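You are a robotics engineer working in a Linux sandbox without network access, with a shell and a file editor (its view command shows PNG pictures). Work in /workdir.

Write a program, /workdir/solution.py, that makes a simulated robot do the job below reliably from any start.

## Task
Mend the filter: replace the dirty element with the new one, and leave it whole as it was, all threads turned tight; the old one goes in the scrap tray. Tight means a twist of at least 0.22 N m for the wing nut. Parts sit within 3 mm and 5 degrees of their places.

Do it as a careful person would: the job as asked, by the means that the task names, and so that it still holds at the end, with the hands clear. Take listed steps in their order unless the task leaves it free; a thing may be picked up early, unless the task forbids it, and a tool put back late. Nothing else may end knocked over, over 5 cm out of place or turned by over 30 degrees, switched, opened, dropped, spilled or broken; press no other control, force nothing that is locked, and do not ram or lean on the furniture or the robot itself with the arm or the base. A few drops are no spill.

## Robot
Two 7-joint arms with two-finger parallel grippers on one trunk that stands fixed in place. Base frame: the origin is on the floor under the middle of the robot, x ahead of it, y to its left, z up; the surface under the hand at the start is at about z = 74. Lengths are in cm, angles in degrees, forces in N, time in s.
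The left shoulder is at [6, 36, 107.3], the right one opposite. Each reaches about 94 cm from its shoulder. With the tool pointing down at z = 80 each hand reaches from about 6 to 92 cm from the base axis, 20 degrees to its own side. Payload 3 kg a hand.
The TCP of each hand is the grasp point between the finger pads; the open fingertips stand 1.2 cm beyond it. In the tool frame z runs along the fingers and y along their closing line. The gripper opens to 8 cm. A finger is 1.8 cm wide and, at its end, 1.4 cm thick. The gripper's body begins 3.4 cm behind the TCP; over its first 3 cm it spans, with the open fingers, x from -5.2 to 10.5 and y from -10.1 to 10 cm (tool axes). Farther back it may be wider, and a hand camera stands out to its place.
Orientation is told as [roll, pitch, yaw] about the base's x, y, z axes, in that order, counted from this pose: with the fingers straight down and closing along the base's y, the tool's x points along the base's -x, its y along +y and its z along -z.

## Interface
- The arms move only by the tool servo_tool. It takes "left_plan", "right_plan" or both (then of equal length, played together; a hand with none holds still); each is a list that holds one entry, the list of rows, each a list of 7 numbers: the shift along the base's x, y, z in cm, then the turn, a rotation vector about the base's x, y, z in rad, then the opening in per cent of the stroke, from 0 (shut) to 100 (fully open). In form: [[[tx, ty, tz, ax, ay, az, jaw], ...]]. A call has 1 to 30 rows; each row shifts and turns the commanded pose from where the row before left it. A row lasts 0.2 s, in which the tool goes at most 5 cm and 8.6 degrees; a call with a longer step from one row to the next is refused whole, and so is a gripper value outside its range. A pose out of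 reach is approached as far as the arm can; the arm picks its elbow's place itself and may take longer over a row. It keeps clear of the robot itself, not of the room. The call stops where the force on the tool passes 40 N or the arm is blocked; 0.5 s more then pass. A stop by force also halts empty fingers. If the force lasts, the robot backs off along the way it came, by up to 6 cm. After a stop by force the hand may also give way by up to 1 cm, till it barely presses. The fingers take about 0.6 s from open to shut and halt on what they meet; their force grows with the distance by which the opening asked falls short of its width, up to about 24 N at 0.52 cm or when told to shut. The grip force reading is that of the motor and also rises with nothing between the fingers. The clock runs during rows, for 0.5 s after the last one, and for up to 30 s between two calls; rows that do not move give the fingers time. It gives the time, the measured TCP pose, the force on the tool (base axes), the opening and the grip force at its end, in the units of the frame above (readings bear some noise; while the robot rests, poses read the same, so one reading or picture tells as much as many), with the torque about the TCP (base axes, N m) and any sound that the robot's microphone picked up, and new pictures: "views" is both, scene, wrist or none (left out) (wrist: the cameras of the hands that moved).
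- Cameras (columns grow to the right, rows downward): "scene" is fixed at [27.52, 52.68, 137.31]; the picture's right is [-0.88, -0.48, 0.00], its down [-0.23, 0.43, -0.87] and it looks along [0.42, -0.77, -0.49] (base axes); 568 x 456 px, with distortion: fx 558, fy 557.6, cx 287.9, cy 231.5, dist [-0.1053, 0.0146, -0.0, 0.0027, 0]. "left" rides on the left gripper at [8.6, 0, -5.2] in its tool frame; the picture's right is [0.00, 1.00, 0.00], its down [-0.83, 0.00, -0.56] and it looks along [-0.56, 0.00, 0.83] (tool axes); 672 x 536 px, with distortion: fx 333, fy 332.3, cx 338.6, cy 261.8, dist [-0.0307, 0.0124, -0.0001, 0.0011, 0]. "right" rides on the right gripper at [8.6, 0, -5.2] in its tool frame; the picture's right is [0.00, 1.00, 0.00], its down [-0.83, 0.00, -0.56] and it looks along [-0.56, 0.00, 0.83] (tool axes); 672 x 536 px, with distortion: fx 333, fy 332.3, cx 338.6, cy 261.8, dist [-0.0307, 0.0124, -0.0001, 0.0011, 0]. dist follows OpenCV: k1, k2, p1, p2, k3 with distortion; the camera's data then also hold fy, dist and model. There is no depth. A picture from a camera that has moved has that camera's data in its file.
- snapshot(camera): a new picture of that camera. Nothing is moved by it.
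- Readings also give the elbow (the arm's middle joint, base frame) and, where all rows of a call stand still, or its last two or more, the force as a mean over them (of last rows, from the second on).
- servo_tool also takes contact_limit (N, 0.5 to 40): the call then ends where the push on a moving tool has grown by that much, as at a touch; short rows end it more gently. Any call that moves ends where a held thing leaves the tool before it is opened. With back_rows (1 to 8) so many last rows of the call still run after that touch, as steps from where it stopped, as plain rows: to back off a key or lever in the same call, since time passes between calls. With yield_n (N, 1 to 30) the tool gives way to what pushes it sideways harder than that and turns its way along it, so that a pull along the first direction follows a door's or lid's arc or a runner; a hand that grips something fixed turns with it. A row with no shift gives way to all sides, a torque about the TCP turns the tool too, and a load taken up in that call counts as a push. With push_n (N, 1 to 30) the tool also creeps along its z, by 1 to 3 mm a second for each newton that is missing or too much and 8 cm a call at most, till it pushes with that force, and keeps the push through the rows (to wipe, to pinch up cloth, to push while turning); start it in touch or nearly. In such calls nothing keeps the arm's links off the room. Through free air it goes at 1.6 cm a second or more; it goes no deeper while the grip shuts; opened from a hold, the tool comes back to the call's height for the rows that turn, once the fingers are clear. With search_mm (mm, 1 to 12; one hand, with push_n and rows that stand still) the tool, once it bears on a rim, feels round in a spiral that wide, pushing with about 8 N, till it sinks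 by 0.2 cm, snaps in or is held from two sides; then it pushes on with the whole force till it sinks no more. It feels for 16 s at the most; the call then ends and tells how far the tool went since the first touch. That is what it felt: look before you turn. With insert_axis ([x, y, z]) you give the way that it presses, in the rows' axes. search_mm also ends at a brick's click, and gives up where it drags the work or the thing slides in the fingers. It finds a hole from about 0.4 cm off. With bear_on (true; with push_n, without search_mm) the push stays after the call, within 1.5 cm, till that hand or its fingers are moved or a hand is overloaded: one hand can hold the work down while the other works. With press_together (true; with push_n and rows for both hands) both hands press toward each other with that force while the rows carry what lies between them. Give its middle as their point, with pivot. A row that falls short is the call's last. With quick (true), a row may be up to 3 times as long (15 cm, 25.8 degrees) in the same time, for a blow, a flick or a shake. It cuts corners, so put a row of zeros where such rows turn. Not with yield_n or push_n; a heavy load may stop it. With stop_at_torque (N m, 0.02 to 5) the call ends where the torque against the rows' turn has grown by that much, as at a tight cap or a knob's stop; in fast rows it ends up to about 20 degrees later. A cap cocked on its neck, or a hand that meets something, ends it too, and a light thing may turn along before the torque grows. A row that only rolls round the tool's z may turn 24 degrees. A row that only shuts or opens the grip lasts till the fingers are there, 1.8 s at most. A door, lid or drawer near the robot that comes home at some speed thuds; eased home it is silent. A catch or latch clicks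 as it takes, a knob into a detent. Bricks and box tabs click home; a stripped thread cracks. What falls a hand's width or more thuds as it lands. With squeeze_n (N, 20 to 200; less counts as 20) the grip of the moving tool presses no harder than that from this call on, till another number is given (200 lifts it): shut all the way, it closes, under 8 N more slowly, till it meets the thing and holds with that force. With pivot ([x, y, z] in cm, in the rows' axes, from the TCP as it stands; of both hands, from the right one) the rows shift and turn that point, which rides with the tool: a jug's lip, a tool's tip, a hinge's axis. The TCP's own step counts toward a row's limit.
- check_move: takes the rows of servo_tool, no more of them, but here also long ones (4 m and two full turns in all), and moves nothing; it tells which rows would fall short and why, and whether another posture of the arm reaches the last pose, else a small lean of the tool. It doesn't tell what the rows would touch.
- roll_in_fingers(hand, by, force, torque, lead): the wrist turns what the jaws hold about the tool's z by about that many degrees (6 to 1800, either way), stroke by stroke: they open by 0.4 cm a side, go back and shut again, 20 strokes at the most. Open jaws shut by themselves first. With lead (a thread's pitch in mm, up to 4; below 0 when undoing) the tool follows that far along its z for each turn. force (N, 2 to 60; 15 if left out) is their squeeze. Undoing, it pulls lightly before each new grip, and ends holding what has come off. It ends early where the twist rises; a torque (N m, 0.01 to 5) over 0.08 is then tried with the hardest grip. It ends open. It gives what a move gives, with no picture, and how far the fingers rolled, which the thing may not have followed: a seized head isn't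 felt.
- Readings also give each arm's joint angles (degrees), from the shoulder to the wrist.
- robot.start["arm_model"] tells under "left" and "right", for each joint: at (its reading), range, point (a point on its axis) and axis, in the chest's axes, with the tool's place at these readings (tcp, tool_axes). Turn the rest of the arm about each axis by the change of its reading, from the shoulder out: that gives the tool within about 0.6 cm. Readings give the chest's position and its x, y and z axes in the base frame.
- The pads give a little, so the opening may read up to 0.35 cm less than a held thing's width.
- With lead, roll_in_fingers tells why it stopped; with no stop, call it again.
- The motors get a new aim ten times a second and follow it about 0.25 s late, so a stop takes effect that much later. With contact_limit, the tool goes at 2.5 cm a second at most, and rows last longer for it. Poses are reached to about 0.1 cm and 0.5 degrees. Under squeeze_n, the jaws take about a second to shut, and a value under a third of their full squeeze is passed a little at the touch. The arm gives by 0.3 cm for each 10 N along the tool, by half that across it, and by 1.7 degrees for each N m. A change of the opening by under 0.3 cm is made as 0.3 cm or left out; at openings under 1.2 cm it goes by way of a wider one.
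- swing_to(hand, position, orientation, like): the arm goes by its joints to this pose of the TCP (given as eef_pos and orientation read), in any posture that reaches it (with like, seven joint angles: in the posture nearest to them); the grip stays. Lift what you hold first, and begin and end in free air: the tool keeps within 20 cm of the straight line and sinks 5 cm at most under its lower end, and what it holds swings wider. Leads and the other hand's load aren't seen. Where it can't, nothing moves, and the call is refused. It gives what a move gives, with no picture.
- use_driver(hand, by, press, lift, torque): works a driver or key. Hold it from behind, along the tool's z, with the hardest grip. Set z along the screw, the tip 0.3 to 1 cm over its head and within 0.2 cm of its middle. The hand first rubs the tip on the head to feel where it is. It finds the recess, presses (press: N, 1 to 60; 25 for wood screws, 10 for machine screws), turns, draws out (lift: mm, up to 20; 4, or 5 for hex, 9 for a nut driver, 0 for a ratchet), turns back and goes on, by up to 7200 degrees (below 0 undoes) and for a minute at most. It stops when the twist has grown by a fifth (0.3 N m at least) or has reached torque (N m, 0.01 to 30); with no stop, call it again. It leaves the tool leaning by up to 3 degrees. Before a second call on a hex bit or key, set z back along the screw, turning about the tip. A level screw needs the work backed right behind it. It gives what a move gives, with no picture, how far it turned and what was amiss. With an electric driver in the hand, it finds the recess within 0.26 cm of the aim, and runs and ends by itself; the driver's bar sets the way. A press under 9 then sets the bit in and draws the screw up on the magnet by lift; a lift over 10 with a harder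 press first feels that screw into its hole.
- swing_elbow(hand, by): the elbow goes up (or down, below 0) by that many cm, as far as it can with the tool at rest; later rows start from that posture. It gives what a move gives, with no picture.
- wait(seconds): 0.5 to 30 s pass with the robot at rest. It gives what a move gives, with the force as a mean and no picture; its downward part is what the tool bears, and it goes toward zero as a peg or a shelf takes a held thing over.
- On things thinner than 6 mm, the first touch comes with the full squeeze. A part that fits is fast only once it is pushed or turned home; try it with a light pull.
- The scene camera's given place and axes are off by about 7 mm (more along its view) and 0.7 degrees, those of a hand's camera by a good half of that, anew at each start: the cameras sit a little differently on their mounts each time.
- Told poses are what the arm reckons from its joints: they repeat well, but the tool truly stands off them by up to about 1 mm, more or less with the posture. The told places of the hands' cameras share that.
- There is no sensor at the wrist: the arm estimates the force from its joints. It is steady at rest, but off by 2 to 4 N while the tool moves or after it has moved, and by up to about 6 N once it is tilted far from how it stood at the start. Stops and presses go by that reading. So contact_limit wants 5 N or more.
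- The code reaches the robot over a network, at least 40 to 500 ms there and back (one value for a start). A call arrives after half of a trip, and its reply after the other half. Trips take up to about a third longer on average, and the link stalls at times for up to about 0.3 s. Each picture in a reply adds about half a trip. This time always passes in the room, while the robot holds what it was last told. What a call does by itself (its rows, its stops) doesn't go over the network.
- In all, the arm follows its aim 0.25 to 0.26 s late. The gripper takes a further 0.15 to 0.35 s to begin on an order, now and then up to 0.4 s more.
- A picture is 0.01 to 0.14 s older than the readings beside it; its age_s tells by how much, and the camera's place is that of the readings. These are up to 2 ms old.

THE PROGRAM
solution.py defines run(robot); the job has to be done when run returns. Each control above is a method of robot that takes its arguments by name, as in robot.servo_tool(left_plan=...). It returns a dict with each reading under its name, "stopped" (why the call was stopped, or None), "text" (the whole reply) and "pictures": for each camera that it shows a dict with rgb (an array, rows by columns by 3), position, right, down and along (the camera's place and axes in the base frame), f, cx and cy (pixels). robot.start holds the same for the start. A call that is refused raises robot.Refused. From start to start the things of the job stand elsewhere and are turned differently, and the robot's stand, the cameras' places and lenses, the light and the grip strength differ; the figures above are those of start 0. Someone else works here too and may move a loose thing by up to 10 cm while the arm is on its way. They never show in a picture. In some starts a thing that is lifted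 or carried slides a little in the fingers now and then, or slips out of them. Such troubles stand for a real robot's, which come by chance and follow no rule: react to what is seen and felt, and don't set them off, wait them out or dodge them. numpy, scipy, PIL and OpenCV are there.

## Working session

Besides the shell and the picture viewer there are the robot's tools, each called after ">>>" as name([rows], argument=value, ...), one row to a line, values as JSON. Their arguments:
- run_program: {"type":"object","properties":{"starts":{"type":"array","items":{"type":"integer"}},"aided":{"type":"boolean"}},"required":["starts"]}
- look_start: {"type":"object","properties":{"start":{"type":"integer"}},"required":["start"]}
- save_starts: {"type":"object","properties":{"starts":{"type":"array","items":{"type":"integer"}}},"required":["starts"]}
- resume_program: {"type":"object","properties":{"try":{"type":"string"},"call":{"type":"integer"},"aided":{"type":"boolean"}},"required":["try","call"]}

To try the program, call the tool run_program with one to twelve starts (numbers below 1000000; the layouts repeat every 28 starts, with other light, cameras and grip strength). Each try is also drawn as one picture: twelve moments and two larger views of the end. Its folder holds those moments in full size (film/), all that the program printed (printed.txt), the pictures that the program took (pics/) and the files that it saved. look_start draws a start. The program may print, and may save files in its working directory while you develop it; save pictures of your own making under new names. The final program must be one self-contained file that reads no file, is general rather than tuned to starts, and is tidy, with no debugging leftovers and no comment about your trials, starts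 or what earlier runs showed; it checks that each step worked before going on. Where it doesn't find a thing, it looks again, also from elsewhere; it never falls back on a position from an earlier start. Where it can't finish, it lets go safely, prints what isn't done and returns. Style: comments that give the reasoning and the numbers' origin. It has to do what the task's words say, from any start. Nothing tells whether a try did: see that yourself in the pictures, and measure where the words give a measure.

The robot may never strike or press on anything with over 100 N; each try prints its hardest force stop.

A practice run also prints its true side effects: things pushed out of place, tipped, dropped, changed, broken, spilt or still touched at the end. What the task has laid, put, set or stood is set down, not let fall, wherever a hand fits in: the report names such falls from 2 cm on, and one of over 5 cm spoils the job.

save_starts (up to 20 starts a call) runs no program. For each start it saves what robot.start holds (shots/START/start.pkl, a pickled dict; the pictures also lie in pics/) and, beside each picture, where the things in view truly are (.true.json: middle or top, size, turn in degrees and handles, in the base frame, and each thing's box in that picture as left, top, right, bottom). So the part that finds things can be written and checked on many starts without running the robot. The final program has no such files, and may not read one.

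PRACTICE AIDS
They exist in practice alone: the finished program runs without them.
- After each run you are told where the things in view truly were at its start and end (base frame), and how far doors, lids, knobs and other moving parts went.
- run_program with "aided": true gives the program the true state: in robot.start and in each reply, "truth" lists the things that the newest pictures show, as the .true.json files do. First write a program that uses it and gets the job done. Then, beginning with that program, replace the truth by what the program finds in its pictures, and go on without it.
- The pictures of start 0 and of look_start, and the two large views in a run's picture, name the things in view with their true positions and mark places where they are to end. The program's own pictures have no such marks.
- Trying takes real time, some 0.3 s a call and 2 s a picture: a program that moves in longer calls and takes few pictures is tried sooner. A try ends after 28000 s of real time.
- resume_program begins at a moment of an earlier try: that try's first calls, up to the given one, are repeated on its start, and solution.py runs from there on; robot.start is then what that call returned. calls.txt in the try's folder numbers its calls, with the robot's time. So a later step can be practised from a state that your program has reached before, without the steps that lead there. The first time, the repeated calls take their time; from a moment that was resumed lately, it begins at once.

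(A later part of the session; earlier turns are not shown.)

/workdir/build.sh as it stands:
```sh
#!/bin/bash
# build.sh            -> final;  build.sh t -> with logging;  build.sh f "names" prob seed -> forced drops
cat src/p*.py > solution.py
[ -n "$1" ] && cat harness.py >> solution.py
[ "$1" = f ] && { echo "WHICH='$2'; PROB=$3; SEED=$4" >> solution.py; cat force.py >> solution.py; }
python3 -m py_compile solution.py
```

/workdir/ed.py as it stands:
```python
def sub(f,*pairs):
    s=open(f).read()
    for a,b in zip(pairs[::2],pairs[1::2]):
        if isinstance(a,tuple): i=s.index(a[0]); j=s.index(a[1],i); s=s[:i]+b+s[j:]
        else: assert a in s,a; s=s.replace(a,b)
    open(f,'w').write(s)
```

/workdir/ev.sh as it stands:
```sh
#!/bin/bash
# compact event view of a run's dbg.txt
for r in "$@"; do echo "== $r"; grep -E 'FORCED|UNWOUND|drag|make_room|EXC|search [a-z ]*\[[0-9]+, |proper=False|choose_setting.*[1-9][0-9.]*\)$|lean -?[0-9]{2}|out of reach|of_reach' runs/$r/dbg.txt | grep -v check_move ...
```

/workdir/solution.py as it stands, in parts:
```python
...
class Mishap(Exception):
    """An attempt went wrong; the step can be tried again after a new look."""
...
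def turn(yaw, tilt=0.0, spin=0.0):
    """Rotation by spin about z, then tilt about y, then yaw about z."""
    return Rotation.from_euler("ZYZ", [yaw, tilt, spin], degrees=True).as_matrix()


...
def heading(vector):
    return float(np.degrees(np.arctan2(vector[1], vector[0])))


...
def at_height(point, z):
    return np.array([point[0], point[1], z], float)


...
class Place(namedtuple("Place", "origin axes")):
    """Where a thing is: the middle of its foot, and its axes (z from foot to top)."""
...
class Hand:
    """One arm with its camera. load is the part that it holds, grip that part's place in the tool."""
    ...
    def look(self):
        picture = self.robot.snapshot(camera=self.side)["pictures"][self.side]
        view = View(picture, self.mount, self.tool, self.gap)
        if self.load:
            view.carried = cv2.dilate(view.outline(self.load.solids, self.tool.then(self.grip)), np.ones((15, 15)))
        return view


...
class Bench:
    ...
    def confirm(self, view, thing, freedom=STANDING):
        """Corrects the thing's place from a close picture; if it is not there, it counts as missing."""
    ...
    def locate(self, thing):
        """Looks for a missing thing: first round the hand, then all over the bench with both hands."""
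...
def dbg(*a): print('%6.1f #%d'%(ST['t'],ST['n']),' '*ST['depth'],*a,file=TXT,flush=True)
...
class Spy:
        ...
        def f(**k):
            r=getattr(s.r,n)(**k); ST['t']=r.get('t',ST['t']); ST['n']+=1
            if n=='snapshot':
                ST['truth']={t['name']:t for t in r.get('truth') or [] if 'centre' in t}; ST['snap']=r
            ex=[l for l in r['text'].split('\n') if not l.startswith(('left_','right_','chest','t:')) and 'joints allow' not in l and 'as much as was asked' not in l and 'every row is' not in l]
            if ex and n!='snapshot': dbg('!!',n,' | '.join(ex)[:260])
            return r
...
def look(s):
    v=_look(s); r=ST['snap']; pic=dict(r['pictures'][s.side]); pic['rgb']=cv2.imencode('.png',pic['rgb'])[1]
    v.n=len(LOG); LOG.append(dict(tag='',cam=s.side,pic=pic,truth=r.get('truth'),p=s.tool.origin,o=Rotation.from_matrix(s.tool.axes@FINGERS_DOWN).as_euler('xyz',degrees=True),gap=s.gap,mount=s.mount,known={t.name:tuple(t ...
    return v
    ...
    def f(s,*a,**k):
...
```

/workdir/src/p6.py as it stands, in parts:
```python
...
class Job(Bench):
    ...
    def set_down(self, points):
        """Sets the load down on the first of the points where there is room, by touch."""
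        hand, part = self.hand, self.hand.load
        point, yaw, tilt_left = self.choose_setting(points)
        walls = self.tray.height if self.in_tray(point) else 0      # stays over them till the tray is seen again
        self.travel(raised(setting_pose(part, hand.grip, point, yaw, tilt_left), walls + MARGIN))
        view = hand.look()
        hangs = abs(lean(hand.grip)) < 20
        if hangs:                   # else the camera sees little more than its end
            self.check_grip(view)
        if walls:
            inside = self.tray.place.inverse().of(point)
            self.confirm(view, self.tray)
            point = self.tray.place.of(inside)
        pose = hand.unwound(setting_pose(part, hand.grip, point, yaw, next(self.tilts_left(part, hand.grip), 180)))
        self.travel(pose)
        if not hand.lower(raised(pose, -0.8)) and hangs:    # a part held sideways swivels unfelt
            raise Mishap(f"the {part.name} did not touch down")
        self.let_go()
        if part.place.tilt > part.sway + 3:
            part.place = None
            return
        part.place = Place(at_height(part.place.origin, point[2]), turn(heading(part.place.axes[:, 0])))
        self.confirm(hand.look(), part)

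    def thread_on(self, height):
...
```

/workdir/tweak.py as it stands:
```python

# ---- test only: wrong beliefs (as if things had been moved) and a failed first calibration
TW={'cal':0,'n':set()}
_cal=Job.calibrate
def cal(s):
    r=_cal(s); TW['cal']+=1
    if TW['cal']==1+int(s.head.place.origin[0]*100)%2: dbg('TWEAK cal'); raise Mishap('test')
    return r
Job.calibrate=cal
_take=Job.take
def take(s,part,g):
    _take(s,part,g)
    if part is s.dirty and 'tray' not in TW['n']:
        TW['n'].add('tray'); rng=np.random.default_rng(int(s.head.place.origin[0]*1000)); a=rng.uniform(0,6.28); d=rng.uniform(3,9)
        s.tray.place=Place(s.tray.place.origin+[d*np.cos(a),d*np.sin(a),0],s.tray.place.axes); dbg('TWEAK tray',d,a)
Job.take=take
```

>>> run_program(starts=[1,4,7,10,13,16], aided=true)

```text
start 1: the program ran to its end; ended at 690 s after 345 calls; force stops 0; side effects: none; picture: runs/024_start1/film.png
truly, at the start (base frame, cm): new element middle [60.7, 30.3, 77.6], turned 59.0 degrees; filter bowl middle [72.0, 10.0, 83.3], turned -90.0 degrees; wing nut middle [72.0, 10.0, 89.4], turned -90.0 degrees; scrap tray top [67.0, -13.0, 74.4], turned -90.0 degrees; scrap tray middle [67.0, -13.0, 75.7], turned -90.0 degrees; leaflet middle [90.3, 18.7, 87.3], turned -85.0 degrees
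truly, at the end (base frame, cm): filter bowl middle [72.0, 10.1, 83.3], turned -79.0 degrees; wing nut middle [72.0, 10.0, 89.4], turned -88.0 degrees; dirty element middle [67.0, -13.0, 78.0], turned -62.0 degrees; scrap tray top [67.0, -13.0, 74.4], turned -90.0 degrees
Trying again: the scrap tray is not where it was.
t 689.7 pics 66 j3 132.0 cpu 19

start 4: the program ran to its end; ended at 609 s after 363 calls; force stops 0; side effects: none; picture: runs/024_start4/film.png
truly, at the start (base frame, cm): new element middle [70.8, 9.1, 77.6], turned -48.0 degrees; filter bowl middle [67.0, -10.0, 83.3], turned -90.0 degrees; wing nut middle [67.0, -10.0, 89.4], turned -90.0 degrees; scrap tray top [62.0, -33.0, 74.4], turned -90.0 degrees; scrap tray middle [62.0, -33.0, 75.7], turned -90.0 degrees
truly, at the end (base frame, cm): new element middle [67.0, -9.9, 82.0], turned -55.0 degrees; filter bowl middle [66.9, -10.0, 83.3], turned -98.0 degrees; wing nut middle [67.0, -10.0, 89.4], turned -139.0 degrees; dirty element middle [62.0, -33.1, 78.0], turned -109.0 degrees; scrap tray top [62.0, -33.0, 74.4], turned -90.0 degrees
Trying again: the scrap tray is not where it was.
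t 609.3 pics 69 j3 127.7 cpu 22

start 7: the program ran to its end; ended at 711 s after 361 calls; force stops 0; side effects: none; picture: runs/024_start7/film.png
truly, at the start (base frame, cm): new element middle [47.3, 29.4, 77.6], turned -178.0 degrees; filter bowl middle [62.0, 5.0, 83.3], turned -90.0 degrees; wing nut middle [62.0, 5.0, 89.4], turned -90.0 degrees; scrap tray top [57.0, -18.0, 74.4], turned -90.0 degrees; scrap tray middle [57.0, -18.0, 75.7], turned -90.0 degrees
truly, at the end (base frame, cm): filter bowl middle [62.0, 5.0, 83.3], turned -84.0 degrees; wing nut middle [62.0, 5.0, 89.4], turned -105.0 degrees; dirty element middle [57.1, -18.1, 78.0], turned -106.0 degrees; scrap tray top [57.0, -18.0, 74.4], turned -90.0 degrees
Trying again: the scrap tray is not where it was.
Trying again: the bowl is not where it was.
t 711.0 pics 71 j3 126.4 cpu 23

start 10: the program ran to its end; ended at 522 s after 325 calls; force stops 0; side effects: none; picture: runs/024_start10/film.png
truly, at the start (base frame, cm): new element middle [67.6, 23.4, 77.6], turned 99.0 degrees; filter bowl middle [57.0, 5.0, 83.3], turned -90.0 degrees; wing nut middle [57.0, 5.0, 89.4], turned -90.0 degrees; scrap tray top [52.0, -18.0, 74.4], turned -90.0 degrees; scrap tray middle [52.0, -18.0, 75.7], turned -90.0 degrees; leaflet middle [78.6, -3.7, 87.3], turned -97.0 degrees
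truly, at the end (base frame, cm): filter bowl middle [57.0, 5.0, 83.3], turned -83.0 degrees; dirty element middle [51.9, -18.0, 78.0], turned -112.0 degrees; scrap tray top [52.0, -18.0, 74.4], turned -90.0 degrees
Trying again: the scrap tray is not where it was.
t 522.3 pics 59 j3 126.0 cpu 19

start 13: the program ran to its end; ended at 745 s after 364 calls; force stops 0; side effects: none; picture: runs/024_start13/film.png
truly, at the start (base frame, cm): new element middle [54.7, 2.2, 77.6], turned 140.0 degrees; filter bowl middle [67.0, 0.0, 83.3], turned -90.0 degrees; wing nut middle [67.0, 0.0, 89.4], turned -90.0 degrees; scrap tray top [62.0, -23.0, 74.4], turned -90.0 degrees; scrap tray middle [62.0, -23.0, 75.7], turned -90.0 degrees
truly, at the end (base frame, cm): new element middle [67.1, 0.0, 82.0], turned 124.0 degrees; filter bowl middle [67.0, 0.0, 83.3], turned -92.0 degrees; wing nut middle [67.0, 0.0, 89.4], turned -128.0 degrees; dirty element middle [61.9, -22.9, 78.0], turned -106.0 degrees; scrap tray top [62.0, -23.0, 74.4], turned -90.0 degrees
Trying again: the scrap tray is not where it was.
t 744.7 pics 69 j3 127.5 cpu 16

start 16: the program ran to its end; ended at 573 s after 335 calls; force stops 0; side effects: none; picture: runs/024_start16/film.png
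truly, at the start (base frame, cm): new element middle [50.9, 28.0, 77.6], turned 75.0 degrees; filter bowl middle [62.0, 5.0, 83.3], turned -90.0 degrees; wing nut middle [62.0, 5.0, 89.4], turned -90.0 degrees; scrap tray top [57.0, -18.0, 74.4], turned -90.0 degrees; scrap tray middle [57.0, -18.0, 75.7], turned -90.0 degrees; leaflet middle [83.3, 8.5, 87.3], turned -71.0 degrees
truly, at the end (base frame, cm): filter bowl middle [62.0, 5.0, 83.3], turned -84.0 degrees; wing nut middle [62.0, 5.0, 89.4], turned -102.0 degrees; dirty element middle [57.0, -18.0, 78.0], turned -111.0 degrees; scrap tray top [57.0, -18.0, 74.4], turned -90.0 degrees
Trying again: the scrap tray is not where it was.
t 572.5 pics 63 j3 126.9 cpu 21
```

```bash
cd /workdir && ./ev.sh 024_start7 024_start1; grep -h "j3" runs/02[0-3]*/printed.txt | awk '{print $6}' | tr '\n' ' '; grep -B8 -A3 "EXC confirm the bowl" runs/024_start7/dbg.txt | cut -c1-200
```

```text
== 024_start7
#40 >unwind UNWOUND [ 1.6 -31. -30.6 140.6 -16.4 67.5 -18.8]
#50 >unwind UNWOUND [ -9.6 -28.3 -20.8 140.9 -10.4 66.1 -23.9]
#159 EXC confirm the scrap tray gone pic 30 ag 0.2 [ 53.7 -18.3 87.0 -93.9 0.2 ] 5.5
#168 search scrap tray [32, 33, 34] [0.7] [ 57.0 -17.9 73.7] tilt 0.4 hz 155 T 0 yaw -90.0
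#234 EXC confirm the bowl gone pic 50 ag 0.0 [ 62.0 23.0 84.4 -57.9 -0.3 ] 7.9
#247 search bowl [52, 53, 54] [0.8] [67.7 22.2 74.0] tilt 0.0 hz -43 T 0 yaw -70.0
== 024_start1
#43 >unwind UNWOUND [ 8. -33.3 -35.9 140.5 -20.4 68.5 -15.4]
#159 EXC confirm the scrap tray gone pic 32 ag 0.0 [ 64.7 -18.7 86.9 -88. -0.5 ] 5.6
#163 EXC inspect the dirty slipped pic 33 ag 0.2 [ 49.6 25.0 109.9 -19.1 0.1 ] 0.2
#176 search dirty [35, 36, 37] [0.8] [49.5 22.2 74.0] tilt 0.1 hz 129 T 0 yaw -24.0
#186 search scrap tray [39, 40, 41] [0.9] [ 66.9 -12.9 73.8] tilt 0.2 hz -126 T 0 yaw -90.0
66.1 126.4 133.7 50.3 58.1 126.4 57.1 75.3 144.6 101.9  424.0 #219     >confirm new element pic 47 ag 0.87 [47.31 29.39 74.  ] tilt 0.0 hx 17 hz 125 ERR [ 0.01 -0.01 -0.  ] true tilt 0 yaw -178.0
 427.7 #221    >take left gap 5.57 [ 47.31  29.32  81.73 -57.7    0.3 ] F [1.3 1.  0.5]
 427.7 #221  thread_on 78.4
 434.5 #224    >check_grip pic 48 ag 0.84 lean -0.4 grip [-0.01  0.02  7.81] gap 5.57 ERR [ 0.02 -0.01 -0.07] true tilt 0 yaw 166.0
 443.4 #226    >lower touch [ 62.09   4.95  86.15 -74.2    0.  ] over aim 0.52 F [-0.2  0.3 -0.2]
 447.9 #230    >confirm new element pic 49 ag 0.78 [62.08  4.99 78.4 ] tilt 0.4 hx 4 hz 115 ERR [-0.03  0.01 -0.01] true tilt 0 yaw 166.0
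 447.9 #230  fetch bowl
 447.9 #231   take bowl Grasp(pose=array([ 62.03,  23.04,  83.7 , 301.88,   0.  ]), width=2.95, proper=True)
 452.2 #234     EXC confirm the bowl is not where it was pic 50 ag 0.01 [ 62.05  23.02  84.45 -57.9   -0.3 ] 7.95
 452.2 #234  recover
 462.7 #241  search bowl [51] [0.93 0.91 0.54 0.54] [67.77 22.25 73.74] tilt 1.2 hx 1 hz -17 ERR [ 0.16  0.02 -0.33] true tilt 0 yaw -70.0
 462.7 #241  inspect bowl
```

```bash
cd /workdir && for s in 1 4 7 10 13 16; do echo "== $s"; grep -A40 " tighten" runs/024_start$s/dbg.txt | grep -E "roll|confirm" | tail -12 | sed -E 's/ +/ /g' | cut -c1-150; done | head -60
```

```text
== 1
 664.5 #328 roll -5 [ 71.92 10.12 89.72 -86.7 0.1 ] F [0.8 1.1 2.5] Tz 0.2 1.79
 665.5 #329 roll -5 [ 71.94 10.12 89.72 -91.8 0.2 ] F [-0.7 -0.5 2.3] Tz 0.22 1.81
 666.6 #330 roll -5 [ 71.96 10.15 89.72 -97.1 0.2 ] F [-0.9 0.5 2.5] Tz -0.05 1.8
 667.6 #331 roll -5 [ 71.98 10.07 89.71 -102.1 0.3 ] F [1.7 2. 2.1] Tz 0.06 1.8
 668.7 #332 roll -5 [ 71.97 10.05 89.72 -106.4 0.3 ] F [ 3.4 -1.9 2. ] Tz 0.37 1.81
 669.8 #333 roll -5 [ 71.96 10.03 89.72 -111.4 0.2 ] F [ 3.5 -2. 1.8] Tz 0.45 1.81
 670.9 #334 roll -5 [ 71.96 10.02 89.72 -116.2 0.1 ] F [ 3.7 -1.5 1.7] Tz 0.47 1.81
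 671.9 #335 roll -5 [ 71.96 10.02 89.72 -120.6 0.3 ] F [ 3.6 -2.1 2.5] Tz 0.57 1.81
 672.9 #336 roll -5 [ 71.96 10.01 89.71 -125.6 0.3 ] F [ 3.1 -2.7 3.3] Tz 0.91 1.83
 677.7 #340 >confirm wing nut pic 63 ag 0.81 [71.92 9.94 88.17] tilt 0.5 hx 92 hz -177 ERR [-0.09 -0.06 -0.03] true tilt 0 yaw -88.0
 681.8 #342 >confirm dirty element pic 64 ag 0.87 [ 67.02 -13.15 74.26] tilt 0.0 hx -18 hz -5 ERR [ 0.02 -0.15 -0.14] true tilt 0 yaw -62.0
 683.5 #344 >confirm scrap tray pic 65 ag 0.64 [ 67.01 -13.07 73.86] tilt 0.2 hx 0 hz -126 ERR [ 0.01 -0.08 -0.18] true tilt 0 yaw -90.0
== 4
 469.7 #297 >confirm wing nut pic 65 ag 0.81 [66.98 -9.98 88.94] tilt 0.2 hx 69 hz 140 ERR [-0.02 0.02 0.04] true tilt 0 yaw -110.0
 473.9 #300 roll -91 [ 67. -9.95 90.4 -22.3 -0.1 ] F [-1.4 0.6 2.6] Tz 0.0 1.79
 483.1 #304 roll -180 [ 66.97 -9.93 90.2 -22.3 0. ] F [-3.9 0.7 3.2] Tz 0.11 1.79
 594.0 #348 roll -180 [67.01 -9.93 89.67 25.7 -0.1 ] F [-0.1 1.3 -1.5] Tz -0.11 1.81
 594.8 #349 roll -5 [67. -9.94 89.67 22. -0.1 ] F [-1.5 0.7 -0.9] Tz 0.44 1.82
 595.5 #350 roll -5 [67. -9.94 89.67 17. -0.1 ] F [-0.5 0.4 -2.3] Tz 0.66 1.82
 596.3 #351 roll -5 [67. -9.94 89.67 12.3 -0.1 ] F [ 0. -1.5 -1.7] Tz 0.77 1.82
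 597.1 #352 roll -5 [67. -9.94 89.67 7.6 -0.1 ] F [-2.8 -0.7 -0.1] Tz 0.84 1.84
 597.9 #353 roll -5 [67. -9.94 89.67 2.8 -0.1 ] F [-1.6 1.1 0. ] Tz 1.01 1.85
 601.8 #357 >confirm wing nut pic 66 ag 0.74 [67. -9.95 88.18] tilt 0.1 hx 41 hz -68 ERR [-0. 0.05 -0.02] true tilt 0 yaw -139.0
 604.9 #360 >confirm dirty element pic 67 ag 0.88 [ 62.08 -33.08 74.18] tilt 0.0 hx -68 hz 13 ERR [ 0.08 0.02 -0.22] true tilt 0 yaw -109.0
 605.9 #362 >confirm scrap tray pic 68 ag 0.63 [ 62.13 -32.92 73.78] tilt 0.3 hx -0 hz 110 ERR [ 0.13 0.09 -0.27] true tilt 0 yaw -90.0
== 7
 552.5 #293 >confirm wing nut pic 66 ag 0.83 [62.03 4.99 88.92] tilt 0.2 hx 105 hz -166 ERR [ 0.03 -0.01 0.02] true tilt 0 yaw -75.0
 556.8 #297 >confirm wing nut pic 67 ag 0.81 [62.01 5.01 88.92] tilt 0.2 hx 105 hz -166 ERR [0.01 0.01 0.02] true tilt 0 yaw -75.0
 562.1 #300 roll -89 [ 62.01 5.01 90.49 -164.1 0.4 ] F [-1.8 1.4 5.5] Tz -0.16 1.76
 572.4 #304 roll -180 [ 61.96 4.98 90.11 -164.1 0.3 ] F [-3.8 0.3 3.7] Tz -0.17 1.79
 689.9 #348 roll -180 [ 62.03 5.02 89.77 -124.7 0.3 ] F [ 1.1 0.7 -0.7] Tz -0.44 1.79
 691.0 #349 roll -5 [ 62.03 5.02 89.77 -128.9 0.3 ] F [-0.1 1.5 -0.5] Tz 0.14 1.79
 692.0 #350 roll -5 [ 62.02 5.01 89.77 -132.9 0.3 ] F [-0.4 2.1 -0.2] Tz 0.58 1.79
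 693.0 #351 roll -5 [ 62.02 5.01 89.77 -137.9 0.3 ] F [ 1.3 -0.5 -0.8] Tz 0.63 1.82
 694.1 #352 roll -5 [ 62.02 5.01 89.77 -142.6 0.2 ] F [-0.1 -0.6 0. ] Tz 0.83 1.82
 698.8 #356 >confirm wing nut pic 68 ag 0.76 [62.02 5.01 88.2 ] tilt 0.4 hx 75 hz -162 ERR [ 0.01 0. -0. ] true tilt 0 yaw -105.0
 702.9 #358 >confirm dirty element pic 69 ag 0.83 [ 57.2 -18.14 74.19] tilt 0.0 hx 19 hz -36 ERR [ 0.1 -0.04 -0.21] true tilt 0 yaw -106.0
 704.5 #360 >confirm scrap tray pic 70 ag 0.71 [ 57.09 -18. 73.79] tilt 0.4 hx -0 hz 155 ERR [ 0.08 0.01 -0.27] true tilt 0 yaw -90.0
== 10
 385.5 #258 >confirm wing nut pic 54 ag 0.81 [56.96 5.09 88.92] tilt 0.2 hx 103 hz -158 ERR [-0.05 0.09 0.01] true tilt 0 yaw -77.0
 388.7 #262 >confirm wing nut pic 55 ag 0.79 [56.97 5.06 88.92] tilt 0.2 hx 103 hz -159 ERR [-0.04 0.05 0.01] true tilt 0 yaw -77.0
 392.6 #265 roll -89 [ 56.97 5.07 90.46 -165.8 -0.4 ] F [-0.3 2.4 5.2] Tz 0.06 1.78
 401.0 #269 roll -180 [ 57.02 5.1 90.11 -166.2 -0.3 ] F [0.5 0. 3.9] Tz -0.05 1.78
 506.3 #313 roll -180 [ 56.95 5.05 89.74 -128.5 -0.2 ] F [-0.7 -2.7 -0.4] Tz -0.29 1.78
 507.1 #314 roll -5 [ 56.97 5.08 89.74 -132.2 -0.2 ] F [ 1.2 -1.2 -0.3] Tz 0.01 1.78
 507.8 #315 roll -5 [ 56.97 5.08 89.74 -136.5 -0.2 ] F [-0.3 -1.4 0.8] Tz 0.68 1.82
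 508.6 #316 roll -5 [ 56.97 5.08 89.74 -141.4 -0.2 ] F [-0.7 -0.2 0.6] Tz 0.91 1.82
 512.4 #320 >confirm wing nut pic 56 ag 0.75 [56.97 5.08 88.19] tilt 0.3 hx 76 hz -121 ERR [-0.03 0.07 -0.01] true tilt 0 yaw -104.0
 515.6 #322 >confirm dirty element pic 57 ag 0.86 [ 51.92 -18.02 74.17] tilt 0.0 hx -6 hz -59 ERR [ 0.02 -0.02 -0.23] true tilt 0 yaw -112.0
 516.5 #324 >confirm scrap tray pic 58 ag 0.72 [ 52.04 -17.89 73.77] tilt 0.2 hx 0 hz -69 ERR [ 0.04 0.1 -0.27] true tilt 0 yaw -90.0
== 13
 578.0 #295 >confirm wing nut pic 64 ag 0.83 [66.92 -0.01 88.94] tilt 0.1 hx 78 hz -162 ERR [-0.08 -0.01 0.04] true tilt 0 yaw -101.0
 583.0 #299 >confirm wing nut pic 65 ag 0.85 [66.94 0.03 88.94] tilt 0.1 hx 78 hz -162 ERR [-0.06 0.03 0.04] true tilt 0 yaw -101.0
 588.9 #302 roll -93 [ 66.95 0.05 90.45 -14.5 -0.1 ] F [-1.9 -1.5 4.7] Tz 0.0 1.78
 599.2 #306 roll -180 [ 67. -0. 90.13 -14.6 -0.4 ] F [ 0.1 -2.3 4.8] Tz -0.02 1.78
 724.5 #350 roll -180 [66.91 0. 89.75 31.9 -0.2 ] F [-0.9 1.2 -2.6] Tz -0.09 1.82
 725.7 #351 roll -5 [66.94 0.01 89.75 28.1 -0.2 ] F [ 1. 1.4 -0.7] Tz 0.48 1.82
 726.9 #352 roll -5 [66.94 0.01 89.75 23.2 -0.2 ] F [ 1.3 1. -1.3] Tz 0.68 1.82
 728.1 #353 roll -5 [66.95 0.01 89.75 18.9 -0.2 ] F [-0.5 -2. -1.3] Tz 0.97 1.85
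```

```bash
cd /workdir && grep -HE "search (wing nut|bowl|dirty element|new element) \[[0-9]+, " runs/0[12]*/dbg.txt | sed -E 's/ +/ /g' | awk '{ if (match($0, /\] \[ ?[0-9.-]+ +[0-9.-]+ +[0-9.-]+ ?\] tilt/)) { s=substr($0,RSTART+3,RLENGTH-9); n=split(s,a," "); if (a[3]>77.5) print $0 } }' | cut -c1-190 | sed -E 's/runs\///; s/dbg.txt//; s/ERR.*true/T/' | head -40
```

```text
015_start7/: 391.3 #220 search dirty element [40, 41, 42] [0.63 0.63 0.63 0.63 0.63] [ 56.89 -17.99 81.68] tilt 179.7 hx 178 hz -15 T tilt 0 yaw -104.0
015_start7/: 424.5 #239 search dirty element [45, 46, 47] [0.64 0.64 0.64 0.64 0.64] [ 56.88 -17.98 81.69] tilt 179.8 hx -180 hz 8 T tilt 0 yaw -104.0
016_start13/: 242.2 #122 search bowl [17, 18, 19] [0.87 0.74 0.73 0.72 0.72] [66.89 0.15 78.45] tilt 1.0 hx -1 hz -36 T tilt 0 yaw -85.0
016_start13/: 342.2 #179 search dirty element [31, 32, 33] [0.74 0.74 0.74 0.74 0.74] [ 62.22 -22.91 81.69] tilt 179.8 hx -178 hz 59 T tilt 0 yaw -117.0
016_start17/: 460.1 #245 search new element [46, 47, 48] [0.89 0.88 0.88 0.88 0.21] [64.64 13.08 81.24] tilt 180.0 hx -179 hz -118 T tilt 0 yaw 138.0
016_start17/: 563.0 #298 search bowl [60, 61, 62] [0.8 0.64 0.63 0.63 0.3 ] [75.77 -3.52 82.15] tilt 136.4 hx 177 hz 4 T tilt 136 yaw -85.0
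019_start22/: 421.0 #275 search bowl [49, 50, 51] [0.85 0.84 0.44 0.43 0.29] [60.41 42.77 77.78] tilt 89.6 hx 32 hz -58 T tilt 90 yaw 32.0
019_start24/: 200.3 #120 search bowl [17, 18, 19] [0.87 0.86 0.57 0.57 0.28] [42.58 23.61 82.07] tilt 136.6 hx -15 hz -106 T tilt 136 yaw -109.0
019_start24/: 267.4 #163 search bowl [30, 31, 32] [0.84 0.84 0.84 0.47 0.23] [45.95 12.56 77.87] tilt 90.8 hx 2 hz -88 T tilt 90 yaw -178.0
019_start24/: 421.5 #279 search dirty element [56, 57, 58] [0.85 0.85 0.85 0.85 0.17] [ 74.27 -26.07 81.22] tilt 179.9 hx -179 hz 34
019_start24/: 594.7 #441 search bowl [85, 86, 87] [0.83 0.6 0.59 0.31 0.22] [59.83 16.36 82.11] tilt 136.8 hx 160 hz 74
019_start24/: 646.2 #474 search bowl [94, 95, 96] [0.82 0.82 0.31 0.24 0.23] [69.14 22.46 77.67] tilt 89.6 hx -16 hz -106
019_start24/: 699.4 #529 search bowl [101, 102, 103] [0.79 0.78 0.78 0.29 0.29] [71.31 21.22 77.71] tilt 89.8 hx -45 hz -135
019_start25/: 338.6 #200 search bowl [35, 36, 37] [0.72 0.53 0.52 0.21 0.16] [62.43 21.48 82.05] tilt 137.1 hx 155 hz 64 T tilt 136 yaw 30.0
019_start25/: 395.5 #234 search bowl [44, 45, 46] [0.78 0.41 0.35 0.27 0.27] [65.43 32.41 77.74] tilt 90.0 hx 6 hz -84 T tilt 90 yaw -174.0
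019_start25/: 461.5 #273 search bowl [51, 52, 53] [0.81 0.81 0.81 0.46 0.25] [69.26 24.25 77.8 ] tilt 91.0 hx -142 hz 128 T tilt 90 yaw 37.0
019_start26/: 213.6 #119 search bowl [17, 18, 19] [0.73 0.47 0.46 0.21 0.14] [ 65.81 -15.27 82.55] tilt 136.2 hx -33 hz -118 T tilt 136 yaw 120.0
020_start13/: 712.6 #429 search bowl [69, 70, 71] [0.77 0.76 0.48 0.34 0.3 ] [83.75 -5.39 77.77] tilt 89.7 hx 17 hz -73 T tilt 90 yaw 17.0
020_start13/: 764.9 #456 search bowl [76, 77, 78] [0.75 0.75 0.42 0.34 0.33] [83.53 -4.94 77.88] tilt 90.0 hx 18 hz -72 T tilt 90 yaw 18.0
020_start13/: 805.4 #476 search bowl [80, 81, 82] [0.75 0.75 0.75 0.75 0.52] [82.91 -4.7 77.88] tilt 89.7 hx 20 hz -70 T tilt 90 yaw 20.0
020_start13/: 846.5 #497 search bowl [84, 85, 86] [0.76 0.76 0.75 0.54 0.49] [82.81 -4.36 77.76] tilt 89.6 hx 21 hz -69 T tilt 90 yaw 21.0
020_start13/: 887.2 #518 search bowl [88, 89, 90] [0.77 0.77 0.53 0.52 0.44] [81.77 -4.49 77.84] tilt 89.6 hx 22 hz -67 T tilt 90 yaw 23.0
020_start13/: 930.5 #543 search bowl [92, 93, 94] [0.76 0.75 0.54 0.54 0.43] [79.42 -5.56 77.77] tilt 89.2 hx 23 hz -67 T tilt 90 yaw 23.0
020_start13/: 978.5 #570 search bowl [98, 99, 100] [0.8 0.8 0.8 0.45 0.45] [ 82.65 -10.63 77.8 ] tilt 90.7 hx -30 hz -120 T tilt 90 yaw -30.0
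020_start14/: 680.5 #477 search bowl [90, 91, 92] [0.74 0.55 0.55 0.55 0.54] [46.75 19.32 82.15] tilt 136.8 hx 47 hz -52 T tilt 136 yaw -161.0
020_start14/: 729.2 #514 search bowl [99, 100, 101] [0.76 0.76 0.76 0.4 0.37] [63.42 27.58 77.83] tilt 90.7 hx 1 hz -89 T tilt 90 yaw -179.0
020_start26/: 212.5 #120 search bowl [17, 18, 19] [0.84 0.84 0.84 0.42 0.41] [ 72.11 -27.52 77.73] tilt 89.9 hx -179 hz 91 T tilt 90 yaw -179.0
020_start26/: 262.8 #145 search bowl [25, 26, 27] [0.84 0.84 0.84 0.41 0.41] [ 72.12 -27.53 77.7 ] tilt 89.7 hx -179 hz 91 T tilt 90 yaw -179.0
020_start26/: 352.4 #359 search bowl [32, 33, 34] [0.84 0.84 0.84 0.46 0.33] [ 73.63 -27.56 77.75] tilt 90.0 hx -179 hz 91 T tilt 90 yaw -179.0
021_start13/: 493.5 #246 search new element [55, 56, 57] [0.89 0.89 0.89 0.89 0.24] [49.87 7.82 81.23] tilt 180.0 hx -177 hz 125 T tilt 0 yaw 139.0
021_start13/: 701.9 #366 search bowl [84, 85, 86] [0.81 0.81 0.72 0.57 0.51] [46.99 27.26 77.77] tilt 89.4 hx 42 hz -48 T tilt 90 yaw -138.0
021_start17/: 475.3 #227 search bowl [43, 44, 45] [0.84 0.83 0.83 0.83 0.82] [62.06 -0.42 81.51] tilt 18.9 hx -143 hz 107 T tilt 20 yaw -83.0
021_start27/: 279.1 #168 search bowl [31, 32, 33] [0.77 0.77 0.77 0.76 0.45] [39.53 50.18 77.75] tilt 89.6 hx 6 hz -84 T tilt 90 yaw -174.0
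021_start27/: 389.8 #249 search dirty element [51, 52, 53] [0.54 0.54 0.54 0.54 0.54] [51.33 1.52 77.67] tilt 96.1 hx 14 hz -75 T tilt 97 yaw 18.0
021_start28/: 308.3 #171 search bowl [31, 32, 33] [0.78 0.78 0.77 0.44 0.44] [44.51 16.63 77.79] tilt 90.3 hx 64 hz -26 T tilt 90 yaw -116.0
021_start30/: 414.1 #267 search bowl [52, 53, 54] [0.79 0.79 0.78 0.78 0.58] [56.06 36.98 82.2 ] tilt 137.2 hx 3 hz -80 T tilt 136 yaw 67.0
021_start30/: 464.8 #304 search bowl [61, 62, 63] [0.78 0.77 0.77 0.77 0.77] [57.08 17.44 77.86] tilt 89.7 hx -11 hz -101 T tilt 90 yaw -11.0
021_start30/: 503.9 #336 search bowl [67, 68, 69] [0.7 0.7 0.69 0.68 0.41] [60.58 15.74 77.82] tilt 89.3 hx -54 hz -144 T tilt 90 yaw -54.0
023_start17/: 268.8 #129 search bowl [21, 22, 23] [0.82 0.82 0.82 0.82 0.82] [61.9 0.46 81.59] tilt 19.2 hx -11 hz -76 T tilt 20 yaw -86.0
023_start23/: 374.7 #227 search dirty element [37, 38, 39] [0.8 0.8 0.19 0.19 0.19] [61.91 9.95 78.41] tilt 0.1 hx -2 hz -134 T tilt 0 yaw -87.0
```

```bash
cd /workdir && cat > /tmp/e.py <<'EOF'
from ed import sub
sub('src/p6.py',
'''        if part.place.tilt > part.sway + 3:
            part.place = None
            return
        part.place = Place(at_height(part.place.origin, point[2]), turn(heading(part.place.axes[:, 0])))
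        self.confirm(hand.look(), part)
''','''        if part.place.tilt > part.sway + 3:     # it tips over or rolls
            part.place = None
            self.locate(part)
        else:
            part.place = Place(at_height(part.place.origin, point[2]), turn(heading(part.place.axes[:, 0])))
            self.confirm(hand.look(), part)
''')
EOF
PYTHONPATH=. python3 /tmp/e.py && cat > fault.py <<'EOF'

# ---- test only: mishaps out of the blue
FI={'rng':None,'n':0,'re':0}
_play2=Hand.play
def play2(s,rows,**k):
    r=_play2(s,rows,**k); j=ST['job']
    if FI['rng'] is None: FI['rng']=np.random.default_rng(int(abs(s.pose[0]*100+s.pose[1]*1e4))+FSEED)
    stack=[f.name for f in traceback.extract_stack()]
    if 'persist' in stack and 'recover' not in stack and FI['n']<FMAX and FI['rng'].random()<(FP/3 if 'unscrew' in stack or 'tighten' in stack else FP):
        FI['n']+=1; dbg('FORCED fault',[n for n in stack[stack.index('persist')+1:-1] if n not in ('f','<lambda>')]); raise Mishap('test')
    return r
Hand.play=play2
EOF
./build.sh t && echo "FSEED=1; FMAX=5; FP=0.035" >> solution.py && cat fault.py >> solution.py
```

```text
(no output)
```

>>> run_program(starts=[0,2,3,5,6,8,9,11,12,14], aided=true)

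```text
start 0: the program ran to its end; ended at 244 s after 127 calls; force stops 0; side effects: none; picture: runs/025_start0/film.png
truly, at the start (base frame, cm): new element middle [73.6, 8.5, 77.6], turned 89.0 degrees; filter bowl middle [72.0, -10.0, 83.3], turned -90.0 degrees; wing nut middle [72.0, -10.0, 89.4], turned -90.0 degrees; scrap tray top [67.0, -33.0, 74.4], turned -90.0 degrees; scrap tray middle [67.0, -33.0, 75.7], turned -90.0 degrees
truly, at the end (base frame, cm): new element middle [73.6, 8.5, 77.6], turned 89.0 degrees; filter bowl middle [72.0, -10.0, 83.3], turned -90.0 degrees; wing nut middle [72.0, -10.0, 89.9], turned 156.0 degrees; scrap tray top [67.0, -33.0, 74.4], turned -90.0 degrees
Trying again: test.
Stopped, as the wing nut is not in sight. Not done: take the wing nut off; take the bowl off; put the dirty element in the scrap tray; put the new element on; put the bowl on; screw the wing nut on tight; see that the dirty element is still in the tray.
t 243.4 pics 32 j3 126.4 cpu 9

start 2: the program ran to its end; ended at 572 s after 361 calls; force stops 0; side effects: none; picture: runs/025_start2/film.png
truly, at the start (base frame, cm): new element middle [52.7, 13.4, 77.6], turned -57.0 degrees; filter bowl middle [57.0, -5.0, 83.3], turned -90.0 degrees; wing nut middle [57.0, -5.0, 89.4], turned -90.0 degrees; scrap tray top [52.0, -28.0, 74.4], turned -90.0 degrees; scrap tray middle [52.0, -28.0, 75.7], turned -90.0 degrees
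truly, at the end (base frame, cm): new element middle [57.0, -5.0, 82.0], turned -61.0 degrees; filter bowl middle [57.0, -4.9, 83.3], turned -94.0 degrees; wing nut middle [57.0, -5.0, 89.4], turned -131.0 degrees; dirty element middle [52.0, -28.0, 78.0], turned -109.0 degrees; scrap tray top [52.0, -28.0, 74.4], turned -90.0 degrees
Trying again: test.
Trying again: test.
Trying again: test.
Trying again: test.
t 572.4 pics 61 j3 45.4 cpu 17

start 3: the program ran to its end; ended at 572 s after 354 calls; force stops 0; side effects: none; picture: runs/025_start3/film.png
truly, at the start (base frame, cm): new element middle [72.3, 16.1, 77.6], turned -96.0 degrees; filter bowl middle [67.0, -5.0, 83.3], turned -90.0 degrees; wing nut middle [67.0, -5.0, 89.4], turned -90.0 degrees; scrap tray top [62.0, -28.0, 74.4], turned -90.0 degrees; scrap tray middle [62.0, -28.0, 75.7], turned -90.0 degrees
truly, at the end (base frame, cm): filter bowl middle [67.0, -4.9, 83.3], turned -86.0 degrees; wing nut middle [67.0, -5.0, 89.4], turned -105.0 degrees; dirty element middle [62.1, -28.0, 78.0], turned -113.0 degrees; scrap tray top [62.0, -28.0, 74.4], turned -90.0 degrees
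Trying again: test.
Trying again: test.
Trying again: test.
Trying again: test.
t 572.3 pics 63 j3 48.7 cpu 16

start 5: the program ran to its end; ended at 342 s after 171 calls; force stops 0; side effects: none; picture: runs/025_start5/film.png
truly, at the start (base frame, cm): new element middle [41.0, 16.1, 77.6], turned -155.0 degrees; filter bowl middle [57.0, 10.0, 83.3], turned -90.0 degrees; wing nut middle [57.0, 10.0, 89.4], turned -90.0 degrees; scrap tray top [52.0, -13.0, 74.4], turned -90.0 degrees; scrap tray middle [52.0, -13.0, 75.7], turned -90.0 degrees
truly, at the end (base frame, cm): new element middle [41.0, 16.1, 77.6], turned -155.0 degrees; filter bowl middle [57.0, 10.0, 83.3], turned -90.0 degrees; wing nut middle [57.0, 10.0, 89.5], turned -162.0 degrees; scrap tray top [52.0, -13.0, 74.4], turned -90.0 degrees
Trying again: test.
Trying again: test.
Stopped, as the wing nut is not in sight. Not done: take the wing nut off; take the bowl off; put the dirty element in the scrap tray; put the new element on; put the bowl on; screw the wing nut on tight; see that the dirty element is still in the tray.
t 342.1 pics 56 j3 126.3 cpu 17

start 6: the program ran to its end; ended at 635 s after 416 calls; force stops 0; side effects: none; picture: runs/025_start6/film.png
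truly, at the start (base frame, cm): new element middle [55.9, 10.8, 77.6], turned -108.0 degrees; filter bowl middle [57.0, -5.0, 83.3], turned -90.0 degrees; wing nut middle [57.0, -5.0, 89.4], turned -90.0 degrees; scrap tray top [52.0, -28.0, 74.4], turned -90.0 degrees; scrap tray middle [52.0, -28.0, 75.7], turned -90.0 degrees; leaflet middle [78.3, 3.3, 87.3], turned -75.0 degrees
truly, at the end (base frame, cm): new element middle [57.0, -5.0, 82.0], turned -122.0 degrees; filter bowl middle [57.0, -5.0, 83.3], turned -96.0 degrees; wing nut middle [57.0, -5.0, 89.4], turned -125.0 degrees; dirty element middle [52.0, -28.0, 78.0], turned -114.0 degrees; scrap tray top [52.0, -28.0, 74.4], turned -90.0 degrees
Trying again: the bowl slipped.
Trying again: test.
Trying again: test.
Trying again: test.
Trying again: the wing nut has slid.
t 634.8 pics 75 j3 56.8 cpu 18

start 8: the program ran to its end; ended at 645 s after 374 calls; force stops 0; side effects: none; picture: runs/025_start8/film.png
truly, at the start (base frame, cm): new element middle [68.6, 28.4, 77.6], turned 78.0 degrees; filter bowl middle [72.0, 10.0, 83.3], turned -90.0 degrees; wing nut middle [72.0, 10.0, 89.4], turned -90.0 degrees; scrap tray top [67.0, -13.0, 74.4], turned -90.0 degrees; scrap tray middle [67.0, -13.0, 75.7], turned -90.0 degrees
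truly, at the end (base frame, cm): filter bowl middle [72.0, 10.0, 83.3], turned -100.0 degrees; wing nut middle [72.0, 10.0, 89.4], turned -100.0 degrees; dirty element middle [67.1, -13.1, 78.0], turned -111.0 degrees; scrap tray top [67.0, -13.0, 74.4], turned -90.0 degrees
Trying again: test.
Trying again: test.
Trying again: test.
Trying again: test.
Trying again: test.
t 644.5 pics 64 j3 36.4 cpu 15

start 9: the program ran to its end; ended at 576 s after 311 calls; force stops 0; side effects: none; picture: runs/025_start9/film.png
truly, at the start (base frame, cm): new element middle [59.6, 21.7, 77.6], turned 69.0 degrees; filter bowl middle [52.0, 5.0, 83.3], turned -90.0 degrees; wing nut middle [52.0, 5.0, 89.4], turned -90.0 degrees; scrap tray top [47.0, -18.0, 74.4], turned -90.0 degrees; scrap tray middle [47.0, -18.0, 75.7], turned -90.0 degrees
truly, at the end (base frame, cm): filter bowl middle [52.1, 5.0, 83.3], turned -85.0 degrees; wing nut middle [52.0, 5.0, 89.4], turned -108.0 degrees; dirty element middle [46.9, -18.0, 78.0], turned -104.0 degrees; scrap tray top [47.0, -18.0, 74.4], turned -90.0 degrees
Trying again: test.
Trying again: test.
Trying again: test.
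t 575.4 pics 49 j3 123.6 cpu 14

start 11: the program ran to its end; ended at 768 s after 407 calls; force stops 0; side effects: none; picture: runs/025_start11/film.png
truly, at the start (base frame, cm): new element middle [53.9, 17.4, 77.6], turned -107.0 degrees; filter bowl middle [57.0, 0.0, 83.3], turned -90.0 degrees; wing nut middle [57.0, 0.0, 89.4], turned -90.0 degrees; scrap tray top [52.0, -23.0, 74.4], turned -90.0 degrees; scrap tray middle [52.0, -23.0, 75.7], turned -90.0 degrees; leaflet middle [76.3, -1.0, 87.3], turned -87.0 degrees
truly, at the end (base frame, cm): filter bowl middle [57.1, 0.0, 83.3], turned -91.0 degrees; wing nut middle [57.0, 0.0, 89.4], turned 72.0 degrees; dirty element middle [51.9, -23.1, 78.0], turned -107.0 degrees; scrap tray top [52.0, -23.0, 74.4], turned -90.0 degrees
Trying again: test.
Trying again: the wing nut slipped.
Trying again: the wing nut slipped.
Trying again: test.
Trying again: test.
Trying again: test.
t 767.4 pics 72 j3 122.0 cpu 22

start 12: the program ran to its end; ended at 558 s after 271 calls; force stops 0; side effects: none; picture: runs/025_start12/film.png
truly, at the start (base frame, cm): new element middle [45.2, 17.9, 77.6], turned 47.0 degrees; filter bowl middle [57.0, -5.0, 83.3], turned -90.0 degrees; wing nut middle [57.0, -5.0, 89.4], turned -90.0 degrees; scrap tray top [52.0, -28.0, 74.4], turned -90.0 degrees; scrap tray middle [52.0, -28.0, 75.7], turned -90.0 degrees
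truly, at the end (base frame, cm): new element middle [45.2, 17.9, 77.6], turned 47.0 degrees; filter bowl middle [57.0, -5.0, 83.3], turned -90.0 degrees; wing nut middle [57.0, -5.0, 89.9], turned 158.0 degrees; scrap tray top [52.0, -28.0, 74.4], turned -90.0 degrees
Trying again: test.
Trying again: test.
Trying again: test.
Stopped, as the wing nut is not in sight. Not done: take the wing nut off; take the bowl off; put the dirty element in the scrap tray; put the new element on; put the bowl on; screw the wing nut on tight; see that the dirty element is still in the tray.
t 558.4 pics 78 j3 126.9 cpu 20

start 14: the program ran to its end; ended at 505 s after 341 calls; force stops 2, the hardest at 54 N; side effects: none; picture: runs/025_start14/film.png
truly, at the start (base frame, cm): new element middle [64.9, 22.0, 77.6], turned -15.0 degrees; filter bowl middle [72.0, 5.0, 83.3], turned -90.0 degrees; wing nut middle [72.0, 5.0, 89.4], turned -90.0 degrees; scrap tray top [67.0, -18.0, 74.4], turned -90.0 degrees; scrap tray middle [67.0, -18.0, 75.7], turned -90.0 degrees
truly, at the end (base frame, cm): filter bowl middle [72.1, 5.0, 83.3], turned -96.0 degrees; wing nut middle [72.0, 5.0, 90.1], turned 88.0 degrees; dirty element middle [67.1, -17.9, 78.0], turned -115.0 degrees; scrap tray top [67.0, -18.0, 74.4], turned -90.0 degrees; leaflet middle [97.6, 5.3, 87.3], turned -73.0 degrees; scrap tray middle [67.0, -18.0, 75.7], turned -90.0 degrees
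Trying again: test.
Trying again: test.
Trying again: test.
Trying again: test.
Trying again: test.
Trying again: the fingers missed the wing nut.
Trying again: the left arm was stopped: out of reach.
Trying again: the left arm was stopped: out of reach.
Trying again: the left arm was stopped: out of reach.
Trying again: the left arm was stopped: out of reach.
Trying again: the left arm was stopped: out of reach.
Trying again: the left arm was stopped: out of reach.
Stopped, as too many attempts failed. Not done: screw the wing nut on tight; see that the dirty element is still in the tray.
t 505.2 pics 57 j3 105.8 cpu 15
```

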